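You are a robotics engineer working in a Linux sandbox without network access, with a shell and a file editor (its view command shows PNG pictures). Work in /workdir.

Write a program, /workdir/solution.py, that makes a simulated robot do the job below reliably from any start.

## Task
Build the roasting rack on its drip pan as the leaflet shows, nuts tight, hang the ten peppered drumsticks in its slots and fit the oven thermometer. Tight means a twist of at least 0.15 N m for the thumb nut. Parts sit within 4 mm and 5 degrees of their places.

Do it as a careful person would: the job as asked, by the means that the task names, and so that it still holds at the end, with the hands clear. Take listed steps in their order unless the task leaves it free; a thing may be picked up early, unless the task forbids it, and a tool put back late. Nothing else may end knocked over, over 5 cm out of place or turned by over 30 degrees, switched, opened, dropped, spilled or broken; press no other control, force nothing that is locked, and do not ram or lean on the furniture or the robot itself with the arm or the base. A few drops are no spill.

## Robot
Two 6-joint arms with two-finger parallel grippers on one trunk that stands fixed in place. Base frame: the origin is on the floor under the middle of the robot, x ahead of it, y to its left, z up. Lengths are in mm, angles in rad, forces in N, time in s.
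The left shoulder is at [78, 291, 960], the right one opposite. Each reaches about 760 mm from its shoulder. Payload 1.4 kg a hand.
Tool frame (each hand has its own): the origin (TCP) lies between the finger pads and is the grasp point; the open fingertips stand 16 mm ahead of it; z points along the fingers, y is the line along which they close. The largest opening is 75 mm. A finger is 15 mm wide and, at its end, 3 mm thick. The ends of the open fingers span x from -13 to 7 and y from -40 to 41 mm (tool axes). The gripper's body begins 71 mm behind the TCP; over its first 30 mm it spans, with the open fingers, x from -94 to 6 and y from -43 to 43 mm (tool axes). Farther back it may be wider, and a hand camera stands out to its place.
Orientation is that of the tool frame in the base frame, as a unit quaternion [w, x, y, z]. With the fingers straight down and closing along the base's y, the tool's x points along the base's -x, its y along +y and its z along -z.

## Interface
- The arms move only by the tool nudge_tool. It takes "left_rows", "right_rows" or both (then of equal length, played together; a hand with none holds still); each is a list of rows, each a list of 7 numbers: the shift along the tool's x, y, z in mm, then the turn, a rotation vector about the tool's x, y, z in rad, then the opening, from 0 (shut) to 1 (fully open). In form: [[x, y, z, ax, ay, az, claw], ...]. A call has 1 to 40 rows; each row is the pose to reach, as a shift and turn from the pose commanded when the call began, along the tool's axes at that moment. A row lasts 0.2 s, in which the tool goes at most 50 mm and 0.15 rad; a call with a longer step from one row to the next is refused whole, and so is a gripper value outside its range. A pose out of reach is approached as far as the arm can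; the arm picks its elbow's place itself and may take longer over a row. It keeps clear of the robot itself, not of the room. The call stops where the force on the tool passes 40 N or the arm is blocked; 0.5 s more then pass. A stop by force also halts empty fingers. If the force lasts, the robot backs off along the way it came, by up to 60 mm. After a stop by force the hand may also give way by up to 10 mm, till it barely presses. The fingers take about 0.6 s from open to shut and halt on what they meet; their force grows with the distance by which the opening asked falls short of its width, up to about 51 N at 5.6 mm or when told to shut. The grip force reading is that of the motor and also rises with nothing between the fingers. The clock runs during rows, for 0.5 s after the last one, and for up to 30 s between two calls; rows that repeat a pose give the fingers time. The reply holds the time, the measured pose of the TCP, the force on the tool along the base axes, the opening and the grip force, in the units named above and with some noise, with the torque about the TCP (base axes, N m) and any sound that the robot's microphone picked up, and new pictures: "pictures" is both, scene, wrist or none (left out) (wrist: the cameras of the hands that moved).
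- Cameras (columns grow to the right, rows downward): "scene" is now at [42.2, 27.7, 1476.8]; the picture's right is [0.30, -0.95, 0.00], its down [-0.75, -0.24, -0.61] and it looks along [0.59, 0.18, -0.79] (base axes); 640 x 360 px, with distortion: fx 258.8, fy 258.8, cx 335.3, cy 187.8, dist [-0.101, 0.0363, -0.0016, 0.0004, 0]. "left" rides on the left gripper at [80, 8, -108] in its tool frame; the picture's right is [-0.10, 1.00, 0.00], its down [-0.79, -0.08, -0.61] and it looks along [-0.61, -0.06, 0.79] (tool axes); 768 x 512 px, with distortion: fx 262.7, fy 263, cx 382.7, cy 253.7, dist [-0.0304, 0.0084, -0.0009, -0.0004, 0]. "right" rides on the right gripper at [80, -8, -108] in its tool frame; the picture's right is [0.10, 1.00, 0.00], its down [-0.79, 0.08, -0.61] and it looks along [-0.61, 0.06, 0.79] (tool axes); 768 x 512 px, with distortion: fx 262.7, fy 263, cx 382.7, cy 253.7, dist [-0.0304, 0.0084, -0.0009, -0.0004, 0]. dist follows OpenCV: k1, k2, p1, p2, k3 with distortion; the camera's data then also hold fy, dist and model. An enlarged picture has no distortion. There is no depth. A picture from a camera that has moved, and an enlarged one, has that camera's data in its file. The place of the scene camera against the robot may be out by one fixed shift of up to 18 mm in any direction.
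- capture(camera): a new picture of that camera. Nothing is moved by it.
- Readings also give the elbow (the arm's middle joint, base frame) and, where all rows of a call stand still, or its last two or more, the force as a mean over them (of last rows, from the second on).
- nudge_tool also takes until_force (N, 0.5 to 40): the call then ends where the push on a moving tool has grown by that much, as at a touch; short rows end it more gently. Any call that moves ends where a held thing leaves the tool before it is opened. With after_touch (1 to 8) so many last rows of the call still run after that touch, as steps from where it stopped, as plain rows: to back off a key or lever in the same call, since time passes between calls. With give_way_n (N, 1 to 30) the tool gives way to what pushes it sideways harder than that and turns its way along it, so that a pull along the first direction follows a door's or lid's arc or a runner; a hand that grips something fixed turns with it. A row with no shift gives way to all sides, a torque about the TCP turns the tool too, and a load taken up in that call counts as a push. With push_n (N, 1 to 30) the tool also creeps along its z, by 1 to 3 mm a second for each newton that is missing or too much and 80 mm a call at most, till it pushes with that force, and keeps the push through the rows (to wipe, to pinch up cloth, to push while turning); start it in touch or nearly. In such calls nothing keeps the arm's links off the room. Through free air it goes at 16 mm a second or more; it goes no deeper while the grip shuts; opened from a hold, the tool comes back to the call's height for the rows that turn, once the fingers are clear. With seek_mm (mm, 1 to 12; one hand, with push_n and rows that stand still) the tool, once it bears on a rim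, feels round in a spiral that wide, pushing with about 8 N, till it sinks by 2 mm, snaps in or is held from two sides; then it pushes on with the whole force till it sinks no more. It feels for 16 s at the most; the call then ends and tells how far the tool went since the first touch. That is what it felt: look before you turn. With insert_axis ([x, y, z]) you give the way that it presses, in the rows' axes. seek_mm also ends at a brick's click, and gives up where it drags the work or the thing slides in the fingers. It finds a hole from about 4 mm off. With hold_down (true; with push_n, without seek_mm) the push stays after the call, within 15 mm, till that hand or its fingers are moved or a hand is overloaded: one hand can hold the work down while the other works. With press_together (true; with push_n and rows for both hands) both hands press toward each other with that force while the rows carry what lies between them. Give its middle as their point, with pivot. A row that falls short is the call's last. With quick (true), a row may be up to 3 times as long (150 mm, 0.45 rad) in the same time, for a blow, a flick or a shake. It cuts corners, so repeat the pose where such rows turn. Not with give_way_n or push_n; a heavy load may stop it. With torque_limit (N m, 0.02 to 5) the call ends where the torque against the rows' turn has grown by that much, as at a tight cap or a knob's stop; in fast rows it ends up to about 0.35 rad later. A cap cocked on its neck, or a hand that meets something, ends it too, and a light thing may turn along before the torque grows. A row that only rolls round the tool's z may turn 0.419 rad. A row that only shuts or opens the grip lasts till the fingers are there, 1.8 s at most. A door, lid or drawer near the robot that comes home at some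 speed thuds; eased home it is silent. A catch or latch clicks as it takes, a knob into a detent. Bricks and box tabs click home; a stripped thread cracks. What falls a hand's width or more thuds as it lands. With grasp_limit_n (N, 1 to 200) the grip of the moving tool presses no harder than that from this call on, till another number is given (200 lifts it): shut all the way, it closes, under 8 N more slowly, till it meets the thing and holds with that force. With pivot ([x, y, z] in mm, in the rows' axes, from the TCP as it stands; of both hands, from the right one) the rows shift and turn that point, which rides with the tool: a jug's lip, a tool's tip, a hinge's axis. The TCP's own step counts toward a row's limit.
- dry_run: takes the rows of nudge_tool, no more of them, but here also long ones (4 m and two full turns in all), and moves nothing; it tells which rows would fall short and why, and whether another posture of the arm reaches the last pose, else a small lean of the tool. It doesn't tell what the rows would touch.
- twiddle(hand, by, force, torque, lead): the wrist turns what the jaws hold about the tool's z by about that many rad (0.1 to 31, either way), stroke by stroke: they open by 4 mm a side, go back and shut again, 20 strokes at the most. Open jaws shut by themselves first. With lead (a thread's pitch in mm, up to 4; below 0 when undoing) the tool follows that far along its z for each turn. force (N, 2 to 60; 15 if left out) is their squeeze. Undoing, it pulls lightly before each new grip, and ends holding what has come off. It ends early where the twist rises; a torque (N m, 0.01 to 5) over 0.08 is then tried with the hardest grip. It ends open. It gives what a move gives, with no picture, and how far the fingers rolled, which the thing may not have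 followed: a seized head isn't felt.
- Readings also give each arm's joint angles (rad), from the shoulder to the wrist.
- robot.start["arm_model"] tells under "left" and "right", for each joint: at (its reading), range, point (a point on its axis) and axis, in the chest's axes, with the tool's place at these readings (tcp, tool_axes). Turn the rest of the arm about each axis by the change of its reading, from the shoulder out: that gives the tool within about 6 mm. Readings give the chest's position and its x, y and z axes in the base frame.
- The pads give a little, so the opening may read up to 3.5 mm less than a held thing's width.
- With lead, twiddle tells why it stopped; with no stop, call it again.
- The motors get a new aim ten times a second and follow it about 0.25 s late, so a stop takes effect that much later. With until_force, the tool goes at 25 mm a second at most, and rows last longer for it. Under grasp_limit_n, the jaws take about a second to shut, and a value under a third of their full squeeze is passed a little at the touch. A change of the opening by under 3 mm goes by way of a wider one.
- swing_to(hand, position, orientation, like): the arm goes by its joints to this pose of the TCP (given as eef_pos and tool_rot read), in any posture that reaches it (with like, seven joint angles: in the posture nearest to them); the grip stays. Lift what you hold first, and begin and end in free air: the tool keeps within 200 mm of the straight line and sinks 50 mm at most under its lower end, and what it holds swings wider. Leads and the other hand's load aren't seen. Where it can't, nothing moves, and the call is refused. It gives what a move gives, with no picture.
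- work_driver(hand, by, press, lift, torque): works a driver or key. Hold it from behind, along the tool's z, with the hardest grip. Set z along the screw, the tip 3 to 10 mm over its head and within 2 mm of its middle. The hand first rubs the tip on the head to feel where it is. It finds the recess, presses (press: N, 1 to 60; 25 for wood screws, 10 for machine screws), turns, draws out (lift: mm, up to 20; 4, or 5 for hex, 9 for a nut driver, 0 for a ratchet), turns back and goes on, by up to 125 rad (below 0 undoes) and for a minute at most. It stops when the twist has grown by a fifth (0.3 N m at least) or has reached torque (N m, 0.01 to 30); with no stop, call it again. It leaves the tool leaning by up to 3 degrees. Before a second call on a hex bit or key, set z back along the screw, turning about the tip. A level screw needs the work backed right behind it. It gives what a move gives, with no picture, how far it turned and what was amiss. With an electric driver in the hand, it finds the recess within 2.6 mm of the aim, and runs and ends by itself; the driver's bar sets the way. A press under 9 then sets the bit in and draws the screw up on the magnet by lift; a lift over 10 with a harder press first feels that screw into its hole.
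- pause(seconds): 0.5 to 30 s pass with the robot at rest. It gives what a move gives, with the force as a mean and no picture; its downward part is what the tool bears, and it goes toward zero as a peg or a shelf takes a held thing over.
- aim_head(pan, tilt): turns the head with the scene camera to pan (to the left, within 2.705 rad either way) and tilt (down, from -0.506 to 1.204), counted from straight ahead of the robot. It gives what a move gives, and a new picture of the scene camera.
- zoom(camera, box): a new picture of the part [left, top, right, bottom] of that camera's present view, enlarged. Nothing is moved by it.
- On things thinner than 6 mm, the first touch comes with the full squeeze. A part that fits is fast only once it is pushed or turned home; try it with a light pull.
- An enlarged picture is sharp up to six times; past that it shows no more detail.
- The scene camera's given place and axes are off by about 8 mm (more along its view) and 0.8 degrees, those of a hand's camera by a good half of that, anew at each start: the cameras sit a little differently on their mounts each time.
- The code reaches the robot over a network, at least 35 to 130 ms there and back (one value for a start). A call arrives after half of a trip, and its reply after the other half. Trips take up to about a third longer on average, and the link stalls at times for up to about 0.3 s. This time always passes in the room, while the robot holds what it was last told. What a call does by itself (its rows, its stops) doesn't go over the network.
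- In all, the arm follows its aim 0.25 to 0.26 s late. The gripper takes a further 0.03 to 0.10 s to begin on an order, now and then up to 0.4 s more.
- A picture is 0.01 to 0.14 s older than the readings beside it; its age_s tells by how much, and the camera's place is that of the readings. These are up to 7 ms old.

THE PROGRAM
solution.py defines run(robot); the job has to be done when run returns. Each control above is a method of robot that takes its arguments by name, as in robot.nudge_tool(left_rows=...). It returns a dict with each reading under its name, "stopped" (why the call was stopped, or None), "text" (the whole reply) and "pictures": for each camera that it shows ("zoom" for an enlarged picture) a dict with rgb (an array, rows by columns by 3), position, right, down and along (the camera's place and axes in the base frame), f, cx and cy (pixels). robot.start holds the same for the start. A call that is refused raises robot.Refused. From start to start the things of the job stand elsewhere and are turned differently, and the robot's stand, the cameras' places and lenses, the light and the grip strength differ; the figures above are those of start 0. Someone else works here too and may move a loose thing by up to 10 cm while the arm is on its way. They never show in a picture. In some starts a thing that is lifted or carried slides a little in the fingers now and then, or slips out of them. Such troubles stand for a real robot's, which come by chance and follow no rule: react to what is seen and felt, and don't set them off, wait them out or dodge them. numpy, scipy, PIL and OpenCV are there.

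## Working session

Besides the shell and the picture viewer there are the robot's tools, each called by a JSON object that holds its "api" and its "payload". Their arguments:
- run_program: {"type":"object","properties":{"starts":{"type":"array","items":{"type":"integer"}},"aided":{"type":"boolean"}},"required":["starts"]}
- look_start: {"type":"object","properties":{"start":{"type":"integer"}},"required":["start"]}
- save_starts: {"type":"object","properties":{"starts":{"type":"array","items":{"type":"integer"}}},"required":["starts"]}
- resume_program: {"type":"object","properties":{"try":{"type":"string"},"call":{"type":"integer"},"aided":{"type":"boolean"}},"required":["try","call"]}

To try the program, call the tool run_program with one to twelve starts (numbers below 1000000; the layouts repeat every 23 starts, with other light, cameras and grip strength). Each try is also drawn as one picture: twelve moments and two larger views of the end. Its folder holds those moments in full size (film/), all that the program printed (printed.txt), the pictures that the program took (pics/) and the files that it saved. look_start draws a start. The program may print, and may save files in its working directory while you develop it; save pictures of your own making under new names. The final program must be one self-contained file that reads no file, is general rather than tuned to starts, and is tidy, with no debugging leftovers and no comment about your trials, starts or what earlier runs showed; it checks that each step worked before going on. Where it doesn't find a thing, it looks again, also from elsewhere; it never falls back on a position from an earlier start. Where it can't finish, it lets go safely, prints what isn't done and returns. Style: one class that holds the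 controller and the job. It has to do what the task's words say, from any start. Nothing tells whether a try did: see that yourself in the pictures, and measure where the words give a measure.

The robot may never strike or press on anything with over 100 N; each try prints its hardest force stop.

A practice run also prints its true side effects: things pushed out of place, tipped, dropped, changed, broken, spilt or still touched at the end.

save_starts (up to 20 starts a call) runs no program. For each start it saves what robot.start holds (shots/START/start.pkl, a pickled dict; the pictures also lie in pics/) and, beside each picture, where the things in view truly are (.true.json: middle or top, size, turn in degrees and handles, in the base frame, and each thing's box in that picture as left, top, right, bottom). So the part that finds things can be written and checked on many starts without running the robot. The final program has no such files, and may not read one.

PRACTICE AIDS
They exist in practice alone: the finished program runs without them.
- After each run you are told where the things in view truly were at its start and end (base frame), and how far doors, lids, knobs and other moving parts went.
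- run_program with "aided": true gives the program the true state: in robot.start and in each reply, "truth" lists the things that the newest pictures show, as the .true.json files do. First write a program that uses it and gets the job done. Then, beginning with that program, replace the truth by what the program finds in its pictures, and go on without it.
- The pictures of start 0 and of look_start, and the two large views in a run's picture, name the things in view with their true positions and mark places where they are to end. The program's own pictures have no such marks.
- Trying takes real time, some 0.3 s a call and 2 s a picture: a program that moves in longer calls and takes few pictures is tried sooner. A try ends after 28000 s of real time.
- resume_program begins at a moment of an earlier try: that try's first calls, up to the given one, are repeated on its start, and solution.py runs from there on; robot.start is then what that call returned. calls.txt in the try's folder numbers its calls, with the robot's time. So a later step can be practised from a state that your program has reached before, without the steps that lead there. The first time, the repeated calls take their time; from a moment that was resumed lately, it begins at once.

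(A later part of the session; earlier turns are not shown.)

```bash
cd /workdir/src; cat d_arm.py
```

```text
class Trouble(Exception):
    """A step that did not work."""


class RackBuilder:
    def __init__(self, robot):
        self.robot = robot
        self.random = np.random.default_rng(1)
        self.site = np.eye(4)
        self.head_error = np.eye(4)
        self.obstacles = {}
        self.parts = []
        self.arms = {hand: Record(errors=ERROR_PRIOR[0].copy(), covariance=np.diag(ERROR_PRIOR[1] ** 2),
                                  opening=FULL_OPENING, part=None, hold=None, direction=np.zeros(6),
                                  trim=np.zeros((2, 6)), seen_at=None, in_step=True) for hand in HANDS}
        self.note(robot.start)
        for hand, arm in self.arms.items():
            arm.command = arm.read
            arm.mount = inverse(arm.read) @ camera_pose(robot.start["pictures"][hand])

    # The arms' readings, and where the arms truly are

    def call(self, control, **arguments):
        return self.note(getattr(self.robot, control)(**arguments))

    def note(self, reply):
        for hand, arm in self.arms.items():
            if hand + "_eef_pos" in reply:
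                axes = Rotation.from_quat(np.roll(reply[hand + "_tool_rot"], -1)).as_matrix()
                arm.read = frame(reply[hand + "_eef_pos"], axes)
                arm.width = reply[hand + "_gripper_width"]
                arm.force, arm.torque = np.array(reply[hand + "_ft_force"]), np.array(reply[hand + "_wrist_torque"])
        return reply

    def load(self, hand):
        part = self.arms[hand].part
        return 0.0 if part is None else part.kind.weight

    def load_balls(self, hand):
        arm = self.arms[hand]
        return np.zeros((0, 4)) if arm.part is None else part_balls(arm.part.kind, arm.hold)

    def motor_joints(self, hand):
        return joints_for(shifted(self.arms[hand].read, -SHOULDER[hand]))

    def lead(self, hand):
        """How far each joint's command is ahead of the joint."""
        return joints_for(shifted(self.arms[hand].command, -SHOULDER[hand])) - self.motor_joints(hand)

    def joint_errors(self, hand, joints, lead, errors=None):
        errors = self.arms[hand].errors if errors is None else errors
        offset, sag, slack, lag, passing = errors[:30].reshape(5, 6)
        torques = gravity_torques(joints, self.load(hand))
        return offset + passing + sag * torques + slack * np.tanh(torques / 0.1) + lag * np.tanh(lead / 0.003)

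    def joints(self, hand, errors=None):
        joints = self.motor_joints(hand)
        return joints + self.joint_errors(hand, joints, self.lead(hand), errors)

    def shoulder(self, hand, errors=None):
        errors = self.arms[hand].errors if errors is None else errors
        return inverse(self.site) @ frame(SHOULDER[hand] + errors[SHOULDER_SHIFT])

    def tool(self, hand, errors=None):
        return self.shoulder(hand, errors) @ link_frames(self.joints(hand, errors))[-1]

    def camera(self, hand, errors=None):
        errors = self.arms[hand].errors if errors is None else errors
        return self.tool(hand, errors) @ nudged(self.arms[hand].mount, errors[MOUNT])

    def solve(self, hand, poses):
        return joints_for(inverse(self.shoulder(hand)) @ poses)

    def margin(self, hand, joints):
        return np.minimum(joint_margin(joints), joint_margin(joints - self.arms[hand].errors[:6]))

    # Planning

    def boxes(self, skip=()):
        """The things around, without the fixtures of these names and without these parts."""
        boxes = [each for name, group in self.obstacles.items() if name not in skip for each in group]
        for part in self.parts:
            if part.pose is not None and not any(part is other for other in skip):
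                boxes += part_boxes(part.kind, part.pose)
        return boxes

    def clearance(self, hand, joints, boxes, opening, load=np.zeros((0, 4)), graded=False):
        """For each set of joint angles: the least gap between the arm and the boxes.

        Graded, a gap counts for less the farther it is from the fingertips."""
        groups = ARM_BALLS + ((6, np.vstack([gripper_balls(hand, opening), load])),)
        frames = self.shoulder(hand) @ np.array(link_frames(joints))
        centres = np.concatenate([placed(frames[link], balls[:, :3]) for link, balls in groups], -2)
        gaps = distances(centres, boxes) - np.concatenate([balls[:, 3] for _, balls in groups])
        if graded:
            gaps /= 1 + np.minimum(np.linalg.norm(centres - placed(frames[6], [(0, 0, 12)]), axis=-1), 200) / 70
        return gaps.min(-1)

    def strain(self, hand, ways, boxes, opening, least=2.0):
        """How tight each way, a stack of tool poses, is for the arm; infinite where it cannot be taken."""
        joints = self.solve(hand, ways)
        margin = self.margin(hand, joints).min(-1)
        room = np.where(margin > 0.07, 8.0, -1)
        for k in range(ways.shape[1]):
            left = np.flatnonzero(room > least)
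            for some in np.array_split(left, len(left) // 500 + 1) if len(left) else ():
                room[some] = np.minimum(room[some], self.clearance(hand, joints[some, k], boxes, opening, graded=True))
        awkward = 0.25 * np.abs(joints[:, 0, 4:]).sum(1) + 2 * np.exp(-np.maximum(margin, 0) / 0.12)
        return np.where(room > least, 6 / np.maximum(room, 0.5) + awkward, np.inf)

    def route(self, hand, goal):
        """Corner points, as joint angles, of a free way to the goal."""
        lever = np.array([450, 450, 400, 250, 170, 110])
        ends = np.array([self.joints(hand), goal])
        around = self.boxes(), max(self.arms[hand].opening, self.arms[hand].width), self.load_balls(hand)
        tightness = self.clearance(hand, ends, *around) - 1.5

        def free(joints):
            away = np.linalg.norm((joints[:, None] - ends) * lever, axis=2)
            return self.clearance(hand, joints, *around) > np.minimum(16, (tightness + 0.06 * away).min(1))

        def passable(a, b):
            return free(np.linspace(a, b, int(np.linalg.norm((b - a) * lever) / 18) + 3)).all()

        if passable(*ends):
            return ends
        scatter = self.random.normal(size=(400, 6)) * self.random.choice([40, 80, 160], (400, 1)) / lever
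        nodes = ends[0] + (ends[1] - ends[0]) * np.clip(self.random.uniform(-0.4, 1.4, (400, 1)), 0, 1) + scatter
        tools = link_frames(np.linspace(*ends, 5))[-1]
        lifts = np.array([(back, up) for back in (0, 50) for up in (25, 50, 90, 130, 170, 220)])
        lifted = shifted(tools[:, None], lifts[:, 1:] * UP - lifts[:, :1] * tools[:, None, :3, 2])
        nodes = np.vstack([joints_for(lifted.reshape(-1, 4, 4)), nodes])
        nodes = nodes[self.margin(hand, nodes) > 0.07]
        nodes = np.vstack([ends, nodes[free(nodes)]])
        lengths = np.linalg.norm((nodes[:, None] - nodes) * lever, axis=2) + 40
        checked = set()
        for _ in range(400):
            previous = dijkstra(lengths, indices=1, return_predecessors=True)[1]
            way = [0]
            while way[-1] > 1 or len(way) == 1:
                way.append(previous[way[-1]])
            if way[-1] != 1:
                break
            for a, b in zip(way, way[1:]):
                if (a, b) not in checked and not passable(nodes[a], nodes[b]):
                    lengths[a, b] = lengths[b, a] = np.inf
                    break
                checked.add((a, b))
            else:
                return nodes[way]
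        raise Trouble("no free way for the %s arm" % hand)

    # Moving

    def send(self, hand, commands, **options):
        """Plays commanded tool poses, given in the base frame."""
        arm = self.arms[hand]
        limit = np.array([48, 0.145]) * (3 if options.get("quick") else 1)
        poses = [arm.command]
        for pose in commands:
            step = np.linalg.norm(difference(pose, poses[-1]).reshape(2, 3), axis=1)
            poses.extend(between(poses[-1], pose, int((step / limit).max()) + 1))
        poses, reply = np.array(poses[1:]), None
        while len(poses):
            relative = inverse(arm.command) @ poses[:40]
            turns = turn_of(relative[:, :3, :3])
            count = np.argmax(np.r_[np.linalg.norm(turns, axis=1) > 2.8, True])
            rows = np.c_[relative[:, :3, 3], turns, np.full(len(turns), arm.opening / FULL_OPENING)][:count]
            reply = self.call("nudge_tool", **{hand + "_rows": rows.tolist()}, **options)
            arm.command, poses = poses[count - 1], poses[count:]
            if reply["stopped"] or "short" in reply["text"]:
                arm.command, arm.in_step = arm.read, False
                break
        return reply

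    def follow(self, hand, path, learn=True, **options):
        """Goes along true joint angles, leading each joint by its friction and its errors."""
        arm = self.arms[hand]
        if not arm.in_step:
            self.get_in_step(hand)
        start = last = self.joints(hand)
        directions = []
        for joints in path:
            moving = np.abs(joints - last) > 4e-4
            arm.direction, last = np.where(moving, np.sign(joints - last), arm.direction), np.where(moving, joints, last)
            directions.append(arm.direction)
        directions = np.array(directions)
        motors = path - self.joint_errors(hand, path - arm.errors[:6], directions)
        motors += directions * friction_play(gravity_torques(motors, self.load(hand)))
        motors += np.where(directions > 0, arm.trim[1], arm.trim[0])
        reply = self.send(hand, shifted(link_frames(motors)[-1], SHOULDER[hand]), **options)
        if learn and not reply["stopped"]:
            miss = np.clip(path[-1] - self.joints(hand), -0.02, 0.02) * (np.abs(path - start).max(0) > 4e-4)
            arm.trim[(arm.direction > 0).astype(int), np.arange(6)] += 0.3 * miss
            arm.trim = np.clip(arm.trim, -0.03, 0.03)
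        return reply

    def get_in_step(self, hand):
        """After a stop the commanded pose is unknown; this sets it anew."""
        arm = self.arms[hand]
        joints, sign = self.motor_joints(hand), MIRROR[hand]
        like = [sign * joints[0], joints[1], 0, joints[2], joints[3], sign * joints[4] + np.pi / 2, sign * joints[5]]
        arm.command, arm.in_step = arm.read, True
        self.call("swing_to", hand=hand, position=arm.read[:3, 3].tolist(), like=[float(v) for v in like],
                  orientation=np.roll(Rotation.from_matrix(arm.read[:3, :3]).as_quat(), 1).tolist())

    def travel(self, hand, goal, pace=1.0):
        """Takes the tool to a pose, or the arm to joint angles, through free air."""
        goal = goal if goal.ndim == 1 else self.solve(hand, goal)
        if self.margin(hand, goal) < 0.02:
            raise Trouble("a pose is out of the %s arm's reach" % hand)
        corners, path = self.route(hand, goal), []
        for a, b in zip(corners, corners[1:]):
            tools = link_frames(np.linspace(a, b, 9))[-1]
            steps = np.array([np.linalg.norm(difference(*pair).reshape(2, 3), axis=1) for pair in zip(tools, tools[1:])])
            count = int(8 * (steps / [44, 0.13]).max() / pace) + 1
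            shares = np.r_[0.4, np.arange(1, count) + 0.2, count, count + 0.4] / (count + 0.4)
            path.extend(a + (b - a) * shares[:, None])
        reply = self.follow(hand, np.array(path + path[-1:]))
        if reply["stopped"]:
            raise Trouble("the %s arm was stopped on its way: %s" % (hand, reply["stopped"]))

    def slide(self, hand, goal, step=12.0, learn=True, **options):
        """Takes the tool along a straight line."""
        start = self.tool(hand)
        length, angle = np.linalg.norm(difference(goal, start).reshape(2, 3), axis=1)
        path = self.solve(hand, between(start, goal, int(max(length, angle * 300) / step) + 1))
        if self.margin(hand, path)[-1] < 0 or np.isnan(path).any():
            raise Trouble("a line leaves the %s arm's reach" % hand)
        return self.follow(hand, np.vstack([path[0] + 0.7 * (self.joints(hand) - path[0]), path]), learn, **options)

    def settle(self, hand, goal, tolerance=1.0, tips=((0, 0, 10),), tries=4, height=1.0):
        """Corrects the pose until these points of the tool are where the goal has them."""
        for attempt in range(tries + 1):
            miss = np.linalg.norm((placed(goal, tips) - placed(self.tool(hand), tips)) * [1, 1, height], axis=1).max()
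            if miss < tolerance or attempt == tries:
                return miss
            self.slide(hand, goal)

    def set_jaws(self, hand, opening, force=None):
        """Opens the jaws to a width, or shuts them with a force; returns the width that they reach."""
        arm = self.arms[hand]
        if not arm.in_step:
            self.get_in_step(hand)
        arm.opening = float(np.clip(opening, 0, FULL_OPENING))
        self.send(hand, [arm.command], **({} if force is None else {"grasp_limit_n": force}))
        return arm.width

    def park(self, hand):
        resting = np.array([-MIRROR[hand] * 1.1, -0.1, 1.55, 1.1, 0, 0])
        if np.abs(self.joints(hand) - resting).max() > 0.15:
            self.travel(hand, resting)
```

```bash
cd /workdir/src; cat e_look.py f_find.py
```

```text
    # Looking

    def landmarks(self, eye):
        """The edges of the kit that show from this place."""
        mat = rectangle_edges((0, 0, MAT_TOP), MAT_HALF, 14, 18)
        mat[faces(eye, mat), 2] = TABLE_TOP + 2
        rim = rectangle_edges((0, 0, PAN_RIM), PAN_HALF, 10, 12)
        edges = [mat[np.abs(mat[:, 1]) > 100], rim[~faces(eye, rim)]]
        edges += [rectangle_edges((*corner, SOCKET_TOP), (10.5, 10.5), 5) for corner in CORNERS]
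        for plate in self.known(PLATE, fitted=True):
            edges.append(edges_at(plate.pose, plate_edges(placed(inverse(plate.pose), [eye])[0], 3)))
        edges = np.vstack(edges)
        return edges[in_sight(eye, edges[:, :3], self.boxes(skip=UNSEEN))]

    def red_borders(self):
        """Edges with the mat to their left."""
        rim = rectangle_edges((0, 0, PAN_RIM - 8), PAN_HALF, 12, 12)
        rim = rim[np.abs(rim[:, 1]) > 90] * [1, 1, 1, -1, -1, -1]
        return np.vstack([rectangle_edges((0, 0, MAT_TOP - 3), MAT_HALF, 20, 18), rim])

    def hand_mask(self, hand, view):
        """The part of a hand's picture that the hand and its load cover."""
        balls = np.vstack([gripper_balls(hand, self.arms[hand].width)[:-7], self.load_balls(hand)])
        return cover(np.zeros(view.image.shape[:2], np.uint8), view, placed(self.tool(hand), balls[:, :3]), balls[:, 3] + 4)

    def picture(self, camera):
        picture = self.call("capture", camera=camera)["pictures"][camera]
        if camera == "scene":
            return make_view(picture, inverse(self.site) @ camera_pose(picture))
        self.arms[camera].read = camera_pose(picture) @ inverse(self.arms[camera].mount)
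        return make_view(picture, self.camera(camera))

    def zoomed(self, camera, view, middle, half):
        size = np.array(view.image.shape[1::-1], float)
        middle = np.clip(middle, half, size - half)
        window = [int(v) for v in np.r_[middle - half, middle + half]]
        return make_view(self.call("zoom", camera=camera, box=window)["pictures"]["zoom"], view.pose)

    def enlarged(self, camera, view, points, most=5.0):
        """An enlarged picture of these points, from a camera that has not moved since the view."""
        size = np.array(view.image.shape[1::-1], float)
        pixels = project(view, np.asarray(points, float))
        half = size / 2 * np.clip((np.ptp(pixels, axis=0) / size).max(), 1 / most, 0.9)
        return self.zoomed(camera, view, (pixels.min(0) + pixels.max(0)) / 2, half)

    def panorama(self, points):
        """A sharp picture of these points from the head, joined from enlarged ones."""
        view, times = self.survey(np.mean(points, 0)), 3.6
        size = np.array(view.image.shape[1::-1], float)
        pixels = project(view, np.asarray(points, float))
        low, high = np.maximum(pixels.min(0), 0), np.minimum(pixels.max(0), size)
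        counts = np.ceil((high - low) * times / size * 1.05)
        focal, centre = view.focal * times, (view.centre - low) * times
        image = cv2.warpAffine(view.image, np.c_[times * np.eye(2), -low * times], tuple(int(v) for v in (high - low) * times))
        for tile in np.array(grid(*map(np.arange, counts))).T:
            part = self.zoomed("scene", view, low + (high - low) * (tile + 0.5) / counts, size / 2 / times)
            ratio = focal / part.focal
            cv2.warpAffine(part.image, np.c_[ratio * np.eye(2), centre - ratio * part.centre], image.shape[1::-1], image,
                           cv2.INTER_LINEAR, cv2.BORDER_TRANSPARENT)
        return make_view({"rgb": image, "f": focal, "cx": centre[0], "cy": centre[1]}, view.pose)

    def learn_errors(self, hand, slopes, fit):
        """Takes over a fit of some quantities that depend on the arm's errors by these slopes."""
        arm = self.arms[hand]
        expected = slopes @ arm.covariance @ slopes.T
        gain = arm.covariance @ slopes.T @ np.linalg.inv(expected)
        arm.errors = arm.errors + gain @ fit.values
        arm.covariance = arm.covariance - gain @ (expected - fit.covariance) @ gain.T

    def rough_matches(self, view, spread):
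        """A few changes of a camera's pose that put the outline of the mat about right."""
        best = np.zeros((1, 6))
        for share, blur in ((1.2, 9), (0.45, 5), (0.2, 3), (0.1, 2)):
            changes = best[self.random.integers(len(best), size=4000)]
            changes = changes + share * self.random.multivariate_normal(np.zeros(6), spread, 4000)
            poses = frame(view.pose[:3, 3] + changes[:, :3], turn(changes[:, 3:]) @ view.pose[:3, :3])
            scores = red_border_scores(view, edges_at(view.pose @ inverse(poses), self.red_borders()), blur)
            best = changes[np.argsort(-scores)[:40]]
        return best[:12:3]

    def look(self, hand):
        """A picture from a hand, matched to the kit; the match corrects the model of the arm."""
        arm = self.arms[hand]
        view = self.picture(hand)
        joints = self.motor_joints(hand)
        if arm.seen_at is not None:
            kept = np.ones(len(arm.errors))
            kept[PASSING] = np.exp(-0.05 - 2 * np.abs(joints - arm.seen_at).max())
            arm.errors = arm.errors * kept
            arm.covariance = arm.covariance * np.outer(kept, kept) + np.diag((1 - kept ** 2) * ERROR_PRIOR[1] ** 2)
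        arm.seen_at = joints
        pose = view.pose = self.camera(hand)
        view.mask = self.hand_mask(hand, view)
        slopes = np.array([difference(self.camera(hand, arm.errors + 1e-4 * probe), pose) / 1e-4
                           for probe in np.eye(len(arm.errors))]).T
        spread = slopes @ arm.covariance @ slopes.T
        doubt = np.sqrt(np.trace(spread[3:, 3:]) + np.trace(spread[:3, :3]) / 250 ** 2)
        edges = thinned(view, self.landmarks(pose[:3, 3]))

        def attempt(covariance, start, reaches):
            return fit_edges([view], lambda change, _: edges_at(pose @ inverse(nudged(pose, change)), edges),
                             slopes @ covariance @ slopes.T, reaches, start)

        fit = attempt(arm.covariance, None, (5, 3, 2))
        if doubt > 1.0 * DEG:
            fits = [attempt(arm.covariance, start, (7, 5, 3, 2, 2)) for start in self.rough_matches(view, spread)]
            fit = max([fit] + fits, key=lambda each: each.hits)
        elif fit.share < 0.75:
            wider = arm.covariance.copy()
            wider[PASSING, PASSING] += np.diag(3 * ERROR_PRIOR[1, PASSING]) ** 2
            second = attempt(wider, None, (12, 8, 5, 3, 2))
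            if second.hits > max(45, 1.15 * fit.hits) and second.share > 0.55:
                fit, arm.covariance = second, wider
        view.matched = fit.hits >= 35 and fit.share > 0.5
        if view.matched:
            self.learn_errors(hand, slopes, fit)
            view.pose = self.camera(hand)
        return view

    def find_site(self):
        """Finds the mat and the pan with the head camera."""
        for pan, tilt in ((0, 1.0), (0.25, 0.95), (-0.25, 0.95)):
            picture = self.call("aim_head", pan=pan, tilt=tilt)["pictures"]["scene"]
            view = make_view(picture, camera_pose(picture))
            x, y, yaw = grid(np.arange(300, 620, 8), np.arange(-240, 240, 8), np.arange(-12, 13, 2) * DEG)
            sites = frame(np.c_[x, y, 0 * x], spin(2, yaw))
            site = sites[np.argmax(red_border_scores(view, edges_at(sites, self.red_borders()), 3))]
            edges = self.landmarks(placed(inverse(site), [view.pose[:3, 3]])[0])
            level = site @ frame((0, 0, MAT_TOP))
            fit = fit_edges([view], lambda change, _: edges_at(nudged(level, change) @ frame((0, 0, -MAT_TOP)), edges),
                            [20, 20, 12, 0.7 * DEG, 0.7 * DEG, 3 * DEG], (8, 5, 3, 2, 2))
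            if fit.share > 0.5:
                self.site = nudged(site, fit.values * [1, 1, 0, 0, 0, 1])
                self.head_error = frame((0, 0, MAT_TOP)) @ inverse(nudged(level, fit.values)) @ self.site
                return fit
        raise Trouble("the mat with the pan is not in sight")

    def survey(self, target=None):
        """A picture from the head, turned to a point if one is given, and matched to the kit."""
        if target is None:
            view = self.picture("scene")
        else:
            way = placed(self.site, [target])[0] - HEAD
            picture = self.call("aim_head", pan=float(np.arctan2(way[1], way[0])),
                                tilt=float(min(1.2, np.arctan2(-way[2], np.hypot(*way[:2])))))["pictures"]["scene"]
            view = make_view(picture, inverse(self.site) @ camera_pose(picture))
        read, pose = view.pose, self.head_error @ view.pose
        view.pose = pose
        edges = thinned(view, self.landmarks(pose[:3, 3]))
        fit = fit_edges([view], lambda change, _: edges_at(pose @ inverse(nudged(pose, change)), edges),
                        [3, 3, 3, 0.3 * DEG, 0.3 * DEG, 0.3 * DEG], (4, 2, 2))
        if fit.hits >= 40:
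            view.pose = nudged(pose, fit.values)
            self.head_error = view.pose @ inverse(read)
        return view

    def calibrate(self, hand):
        """Shows the kit to a hand's camera from several postures, then finds the fingers in its pictures."""
        arm, inward = self.arms[hand], MIRROR[hand]
        way = -self.shoulder(hand)[:2, 3]
        self.set_jaws(hand, FULL_OPENING)
        for attempt in range(3):
            arm.errors, arm.covariance, views = ERROR_PRIOR[0].copy(), np.diag(ERROR_PRIOR[1] ** 2), []
            for aside, out, height, lean, roll, tilt in np.roll(VIEWPOINTS, attempt, 0):
                heading = np.arctan2(way[1], way[0]) - inward * aside * DEG
                origin = self.shoulder(hand)[:3, 3] * [1, 1, 0] + (out * np.cos(heading), out * np.sin(heading), height)
                pose = frame(origin, pointing(heading, lean * DEG) @ spin(0, inward * tilt * DEG) @ spin(2, -inward * roll * DEG))
                if self.strain(hand, pose[None, None], self.boxes(), FULL_OPENING, least=5)[0] < np.inf:
                    self.travel(hand, pose)
                    views.append(self.look(hand))
            if sum(view.matched for view in views) >= max(4, len(views) - 1) and self.find_fingers(hand, views):
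                return
        raise Trouble("the %s hand's camera could not be matched to the kit" % hand)

    def find_fingers(self, hand, views):
        arm = self.arms[hand]
        mount, edges = nudged(arm.mount, arm.errors[MOUNT]), finger_edges(arm.width)
        views = [Record(**{**vars(view), "pose": mount, "mask": None}) for view in views]
        shifts = np.array(grid(*[np.arange(-9, 9.1, 1.2)] * 3)).T
        start = shifts[np.argmax(sum(edge_scores(view, edge_field(view, 1.5), edges_at(frame(-shifts), edges)) for view in views))]
        fit = fit_edges(views, lambda change, _: edges_at(mount @ inverse(nudged(mount, change)), edges),
                        arm.covariance[MOUNT, MOUNT], (3, 2, 2), np.r_[start, 0, 0, 0])
        if fit.share > 0.5:
            self.learn_errors(hand, np.eye(len(arm.errors))[MOUNT], fit)
        return fit.share > 0.5


    # Finding the parts

    def known(self, kind, fitted=False):
        return [part for part in self.parts if part.kind is kind and part.fitted == fitted and part.pose is not None]

    def forget(self, parts):
        self.parts = [part for part in self.parts if not any(part is other for other in parts)]

    def ground(self, low, high, step=4.0):
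        """Spots on whatever a part can lie on, between two corners."""
        x, y = grid(np.arange(max(low[0], -235), high[0], step), np.arange(low[1], high[1], step))

        def within(half):
            return (np.abs(x) < half[0]) & (np.abs(y) < half[1])

        spots = np.c_[x, y, np.select([within(PAN_HALF), within(MAT_HALF)], [PAN_FLOOR, MAT_TOP], TABLE_TOP)]
        if self.known(PLATE, fitted=True):
            spots = np.vstack([spots, spots[within(PLATE_HALF)] * [1, 1, 0] + PLATE_TOP * UP])
        return spots[distances(spots + 20 * UP, self.obstacles["leaflet"]) > 0]

    def unexplained(self, view, but):
        """The view with the edges of the kit and the parts on record, but for these, masked out."""
        mask = np.zeros(view.image.shape[:2], np.uint8) if view.mask is None else view.mask.copy()
        walls = np.vstack([rectangle_edges((0, 0, z), np.subtract(PAN_HALF, inward), 4, 10)
                           for z, inward in ((PAN_RIM, 1), (PAN_RIM - 8, 3), (PAN_FLOOR, 7), (MAT_TOP, 2))])
        balls = [np.c_[walls[:, :3], np.full(len(walls), 4.5)], np.c_[CORNERS, np.full((4, 2), (770, 18))]]
        balls += [part_balls(part.kind, part.pose) + [0, 0, 0, 3 + 12 * (part.kind is PLATE)] for part in self.parts
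                  if part.pose is not None and not any(part is other for other in but)]
        balls = np.vstack(balls)
        return Record(**{**vars(view), "mask": cover(mask, view, balls[:, :3], balls[:, 3])})

    def sighted(self, view, kind, spots, rests, most, but=()):
        """Fits of parts in a view that are neither on record, but for these, nor in each other's way."""
        others, found = self.boxes(skip=FIXTURES + tuple(but)), []
        for fit in search(self.unexplained(view, but) if kind is not LEG else self.unexplained(view, self.known(POST)),
                          kind, spots, rests, self.random, most):
            balls = part_balls(kind, fit.pose)
            if fit.score > 0.33 and fit.share > 0.55 and (distances(balls[:, :3], others) > 0.4 * balls[:, 3]).all():
                found.append(fit)
                others = others + part_boxes(kind, fit.pose)
        return found[:most]

    def take_stock(self, view, kind, spots):
        """Replaces the record of the loose parts of a kind by what a view shows."""
        self.forget(self.known(kind))
        for rests in (kind.rests[:1], kind.rests) if kind is LEG else (kind.rests,):
            missing = COUNTS[kind.name] - sum(part.kind is kind for part in self.parts)
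            for fit in self.sighted(view, kind, spots, rests, missing) if missing > 0 else ():
                self.parts.append(Record(kind=kind, pose=fit.pose, fitted=False, score=fit.score, share=fit.share))

    def overview(self, kinds):
        """Looks over the table with the head, for the parts of these kinds."""
        for hand in HANDS:
            self.park(hand)
        low, high = (-235, -610), (350, 520)
        view = self.panorama(np.array(grid(*zip(low, high), (TABLE_TOP, TABLE_TOP + 40))).T)
        for kind in kinds:
            self.take_stock(view, kind, self.ground(low, high))

    def close_look(self, hand, part):
        """Finds a part again from the hand above it; False if it is not near its place on record."""
        kind, view = part.kind, self.look(hand)
        balls = part_balls(kind, part.pose)
        near = self.enlarged(hand, view, (balls[:, None, :3] + np.vstack([np.eye(3), -np.eye(3)]) * (balls[:, None, 3:] + 12)).reshape(-1, 3))
        near.mask = self.hand_mask(hand, near)
        fit = refit(near, kind, part.pose, np.diag([3, 3, 1.5, 0.04, 0.04, 0.05]) ** 2, self.boxes(skip=UNSEEN + (part,)), self.random)
        if fit.share > 0.55:
            part.pose = fit.pose
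            return True
        middle = middle_of(kind, part.pose)
        for fit in self.sighted(view, kind, self.ground(middle - 130, middle + 130), kind.rests, 1, but=(part,)):
            part.pose = fit.pose
            return False
        self.forget([part])
        raise Trouble("a %s is no longer where it was" % kind.name)

    def check_hold(self, hand, view=None):
        """Measures how the part lies between the fingers."""
        arm = self.arms[hand]
        kind, view = arm.part.kind, view or self.look(hand)
        tool, balls = self.tool(hand), self.load_balls(hand)
        ends = (balls[:, None, :3] + np.vstack([np.eye(3), -np.eye(3)]) * (balls[:, None, 3:] + 8)).reshape(-1, 3)
        near = view if kind is PLATE else self.enlarged(hand, view, placed(tool, ends))
        near = Record(**{**vars(near), "pose": inverse(tool) @ view.pose, "mask": None})
        # The part can slide along the pads and turn about the point where they meet it.
        lever = middle_of(kind, arm.hold) - [0, 0, 8]
        slopes = np.block([[np.eye(3), np.cross(np.eye(3), lever).T], [np.zeros((3, 3)), np.eye(3)]])
        spread = slopes @ np.diag([1.5, 0.7, 1.5, 0.012, 0.04, 0.02]) ** 2 @ slopes.T
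        fit = refit(near, kind, arm.hold, spread, finger_boxes(arm.width), self.random)
        if fit.share > 0.45:
            arm.hold = fit.pose
        return fit
```

```bash
cd /workdir/src; cat g_handle.py h_job.py
```

```text
    # Handling

    def backed_off(self, tools, distance):
        """Tool poses drawn back, half along the fingers and half upward."""
        way = UP - tools[..., :3, 2]
        return shifted(tools, distance * way / np.maximum(np.linalg.norm(way, axis=-1, keepdims=True), 1e-6))

    def hold_costs(self, part, poses, holds=None):
        """For each pose of a part, and each hold of either hand: the cost of that hold, and the tool's pose."""
        kind, holds = part.kind, holds or part.kind.holds
        alike = poses[:, None] @ frame(axes=spin(2, np.arange(kind.alike) * 2 * np.pi / kind.alike))
        tools = alike[:, None] @ holds.tools[:, None]
        widths = np.broadcast_to(holds.widths[:, None], tools.shape[:3])
        likely = (tools[..., 2, 2] < 0.2) & (np.abs(tools[..., 2, 1]) < 0.55) & np.isfinite(holds.costs)[:, None]
        boxes, results = self.boxes(skip=(part,)), []
        for hand in HANDS:
            costs = np.full(tools.shape[:3], np.inf)
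            for width in np.unique(holds.widths) if likely.any() else ():
                chosen = likely & (widths == width)
                ways = np.stack([tools[chosen], shifted(tools[chosen], 32 * UP), self.backed_off(tools[chosen], 50)], 1)
                costs[chosen] = self.strain(hand, ways, boxes, width + JAW_ROOM) + 2 * np.abs(tools[chosen][:, 2, 1])
            best = costs.argmin(2)
            results.append((costs.min(2) + holds.costs / 2, np.take_along_axis(tools, best[..., None, None, None], 2)[:, :, 0]))
        return [np.concatenate(each, 1) for each in zip(*results)]

    def next_move(self, part, goal, stops):
        """The first move on a part's way to a goal: the hand, its hold and pose, and where the part goes next.

        Where no one hold serves from here to the goal, the part is set down at stops and taken anew."""
        holds = part.kind.holds
        (taking,), (tools,) = self.hold_costs(part, part.pose[None])
        (onward,), (ends,) = self.hold_costs(part, goal[None])
        places, halting = [goal] * len(onward), None
        for _ in range(4):
            best = np.argmin(taking + onward)
            if taking[best] + onward[best] < np.inf:
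                hand, k = divmod(best, len(holds.costs))
                return Record(hand=HANDS[hand], tool=tools[best], height=holds.heights[k], width=holds.widths[k],
                              end=ends[best], place=places[best], final=places[best] is goal, cost=taking[best] + onward[best])
            if not len(stops) or min(taking.min(), onward.min()) == np.inf:
                break
            halting = halting or self.hold_costs(part, stops)
            costs, halts = halting
            # A part that is set down one step off its resting tilt settles by itself.
            runs = np.arange(len(onward)).reshape(-1, 36)
            steps = np.array([np.roll(runs, step, 1).ravel() for step in (0, 1, -1)])
            setting = costs[:, steps] + np.array([0, 3, 3])[:, None] + (costs + onward).min(1)[:, None, None]
            stop, step = np.divmod(setting.reshape(-1, len(onward)).argmin(0), 3)
            onward, ends, places = setting.min((0, 1)), halts[stop, steps[step, np.arange(len(onward))]], stops[stop]
        return None

    def pick_up(self, part, move, force=200):
        """Takes a part as planned; False if it turns out to lie elsewhere."""
        hand, kind = move.hand, part.kind
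        arm, planned = self.arms[hand], part.pose
        self.park(HANDS[hand == "left"])
        arm.opening = move.width + JAW_ROOM
        self.travel(hand, self.backed_off(move.tool, 50))
        if not self.close_look(hand, part):
            return False
        change = difference(part.pose, planned)
        tilt = np.cross(planned[:3, 2], part.pose[:3, 2])
        if np.linalg.norm(change[:3]) > 10 or np.linalg.norm(tilt) > 8 * DEG:
            return False
        grip = frame(move.height * UP)
        tool = shifted(move.tool, (part.pose @ grip - planned @ grip)[:3, 3] * [1, 1, 0.5])
        tool = nudged(tool, np.r_[0, 0, 0, 0, 0, change[5] * (kind.alike < 8 or abs(planned[2, 2]) < 0.7)])
        self.slide(hand, self.backed_off(tool, 12), step=16)
        self.slide(hand, tool, step=5)
        self.settle(hand, tool, 1.4)
        width = self.set_jaws(hand, 0, force)
        if not -4.5 < width - move.width < 3 or width < 1:
            self.set_jaws(hand, move.width + JAW_ROOM)
            self.slide(hand, self.backed_off(self.tool(hand), 50))
            raise Trouble("the fingers shut to %.1f mm on a %s" % (width, kind.name))
        # The pads centre the part and square it up.
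        hold = inverse(self.tool(hand)) @ part.pose @ grip
        hold[1, 3] = 0
        across = hold[:3, 1] * np.sign(hold[1, 1]) if kind is LEG and abs(hold[1, 1]) > 0.7 else hold[:3, 0] * np.sign(hold[1, 0]) \
            if kind is LEG else np.array([0, 1, 0]) - hold[1, 2] * hold[:3, 2]
        arm.hold = nudged(hold, np.r_[0, 0, 0, np.cross(across, [0, 1, 0])]) @ inverse(grip)
        arm.part, arm.grip_width, part.pose = part, width, None
        self.slide(hand, shifted(self.tool(hand), 36 * UP), step=8)
        self.check_grip(hand)
        return True

    def check_grip(self, hand):
        arm = self.arms[hand]
        if arm.width < 0.5 * arm.grip_width:
            name = arm.part.kind.name
            self.forget([arm.part])
            arm.part = None
            raise Trouble("a %s slipped out of the fingers" % name)

    def held(self, hand):
        return self.tool(hand) @ self.arms[hand].hold

    def carrying(self, hand, place, tool):
        """The tool pose, near this one, that puts the held part at a place."""
        arm = self.arms[hand]
        sector = 2 * np.pi / arm.part.kind.alike
        about = (inverse(place) @ tool @ arm.hold)[:2, :2]
        about = np.arctan2(about[1, 0] - about[0, 1], about[0, 0] + about[1, 1])
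        about = about if sector < 0.5 else np.round(about / sector) * sector
        return place @ frame(axes=spin(2, about)) @ inverse(arm.hold)

    def let_go(self, hand, pose=None, fitted=False):
        """Opens the fingers, with the arm's push taken off first, and draws the hand back."""
        arm = self.arms[hand]
        self.slide(hand, self.tool(hand), learn=False)
        part, pose = arm.part, self.held(hand) if pose is None else pose
        self.set_jaws(hand, arm.width + JAW_ROOM, 200)
        arm.part, part.pose, part.fitted = None, pose, fitted
        self.slide(hand, self.backed_off(self.tool(hand), 50), step=14)

    def lower(self, hand, tool, beyond, **options):
        """Goes down to a tool pose and presses on by some way; returns how far above the pose the part stays."""
        tip = self.arms[hand].hold[:, 3]
        self.slide(hand, shifted(tool, -beyond * UP), step=4, learn=False, **options)
        return ((self.tool(hand) - tool) @ tip)[2]

    def stir(self, hand, tool, radius, twist=0.0, turns=3):
        """Feels round a tool pose in a widening spiral, and comes back to it."""
        share = np.linspace(0.03, 1, 10 * turns)
        angle = 2 * np.pi * turns * share + self.random.uniform(0, 2 * np.pi)
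        size = np.sqrt(share)[:, None]
        changes = size * np.c_[radius * np.cos(angle), radius * np.sin(angle), np.zeros((len(share), 3)), twist * np.sin(1.6 * angle)]
        poses = [nudged(tool, change) for change in changes] + [nudged(tool, -0.4 * changes[-1]), tool]
        self.follow(hand, self.solve(hand, np.array(poses)), learn=False)

    def mate(self, hand, place, tool, depth, tips=((0, 0, 0),), tolerance=1.0, twist=0.0, enough=None):
        """Lowers the held part to its place, where it has to slip in or over by this depth."""
        arm, enough = self.arms[hand], enough or depth - 2.5
        self.travel(hand, shifted(self.carrying(hand, place, tool), (depth + 14) * UP))
        for attempt in range(5):
            self.check_grip(hand)
            self.check_hold(hand)
            tool = self.carrying(hand, place, tool)
            above = shifted(tool, (depth + 4) * UP)
            self.slide(hand, above, step=5)
            self.settle(hand, above, tolerance, placed(arm.hold, tips), height=0.3)
            height = self.lower(hand, shifted(tool, depth * UP), 6) + depth
            if height > depth - 3:
                self.stir(hand, shifted(tool, (depth - 7) * UP), 2.5 + attempt, twist)
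                height = ((self.tool(hand) - tool) @ arm.hold[:, 3])[2]
            if height < depth - 3:
                tool = shifted(tool, np.clip(difference(self.tool(hand), tool)[:3], -3, 3) * [1, 1, 0])
                height = self.lower(hand, tool, 6)
                if height > depth - enough:
                    self.stir(hand, shifted(tool, -9 * UP), 2.5, twist, turns=2)
                    height = self.lower(hand, tool, 9)
                if height < depth - enough:
                    return
            self.slide(hand, shifted(self.carrying(hand, place, tool), (depth + 10) * UP), step=6, learn=False)
        raise Trouble("a %s does not go into its place" % arm.part.kind.name)

    # The job

    def get_ready(self):
        for hand in HANDS:
            pose = self.tool(hand)
            pose[2, 3] = max(pose[2, 3], 1005)
            self.slide(hand, pose, step=30)
            self.park(hand)
        self.find_site()
        self.obstacles = {
            "ground": [block((-240, -620, 600), (600, 620, TABLE_TOP)), block((-170, -440, 700), (170, 440, MAT_TOP))],
            "pan": [block((-166.5, -92.5, 700), (166.5, 92.5, PAN_FLOOR))]
                   + [block((-166.5, y - 2, 700), (166.5, y + 2, PAN_RIM)) for y in (-90.5, 90.5)]
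                   + [block((x - 2, -92.5, 700), (x + 2, 92.5, PAN_RIM)) for x in (-164.5, 164.5)],
            "sockets": [block((*corner - 10.5, 750), (*corner + 10.5, SOCKET_TOP)) for corner in CORNERS],
            "leaflet": [block((212, -230, 700), (400, 230, 1010))],
            "robot": [box(inverse(self.site) @ frame((0, 0, 700)), (140, 380, 270)),
                      box(inverse(self.site) @ frame((0, 0, 1200)), (90, 60, 400))]}
        self.overview((PLATE, DRUMSTICK, LEG, POST, NUT, THERMOMETER))
        self.obstacles["holders"] = [box(leg.pose @ frame((0, 0, 9)), (12, 12, 9)) for leg in self.known(LEG) if leg.pose[2, 2] > 0.9]
        self.obstacles["unexplored"] = [block((-210, -600, 700), (600, 600, 920))]
        for hand in HANDS:
            self.calibrate(hand)
            self.park(hand)
        del self.obstacles["unexplored"]

    def bring(self, kind, goal, stops):
        """Picks up a part with a hold that serves at the goal; returns the hand and the tool's pose there."""
        for _ in range(8):
            moves = [(self.next_move(part, goal, ()), part) for part in self.known(kind)]
            if not any(move for move, _ in moves):
                moves = [(self.next_move(part, goal, stops(part)), part) for part in self.known(kind)]
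            moves = [each for each in moves if each[0]]
            if not moves:
                raise Trouble("no %s is within reach" % kind.name)
            move, part = min(moves, key=lambda each: each[0].cost)
            if not self.pick_up(part, move):
                continue
            if move.final:
                return move.hand, move.end
            if kind is LEG and move.place[2, 2] > 0.9:
                self.mate(move.hand, move.place, move.end, SOCKET_TOP - PAN_FLOOR)
                self.let_go(move.hand, move.place)
            else:
                self.set_down(move.hand, move.end, move.place)
        raise Trouble("a %s cannot be got into a hold that serves" % kind.name)

    def set_down(self, hand, tool, place):
        self.travel(hand, shifted(tool, 25 * UP))
        self.check_grip(hand)
        self.look(hand)
        self.lower(hand, tool, 3)
        self.let_go(hand, place)

    def fit_leg(self, corner):
        def stops(part):
            taken = [leg.pose[:2, 3] for leg in self.parts if leg.kind is LEG and leg.pose is not None]
            return np.array([frame((*other, PAN_FLOOR)) for other in CORNERS
                             if all(np.linalg.norm(other - place) > 10 for place in taken + [corner])])

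        goal = frame((*corner, PAN_FLOOR))
        hand, tool = self.bring(LEG, goal, stops)
        self.mate(hand, goal, tool, SOCKET_TOP - PAN_FLOOR)
        self.let_go(hand, goal, fitted=True)

    def fit_plate(self):
        goal = frame(PLATE_TOP * UP)
        hand, tool = self.bring(PLATE, goal, lambda part: ())
        self.mate(hand, goal, tool, STUD_LENGTH, np.c_[CORNERS, np.zeros(4)], twist=0.012)
        self.let_go(hand, goal, fitted=True)
```

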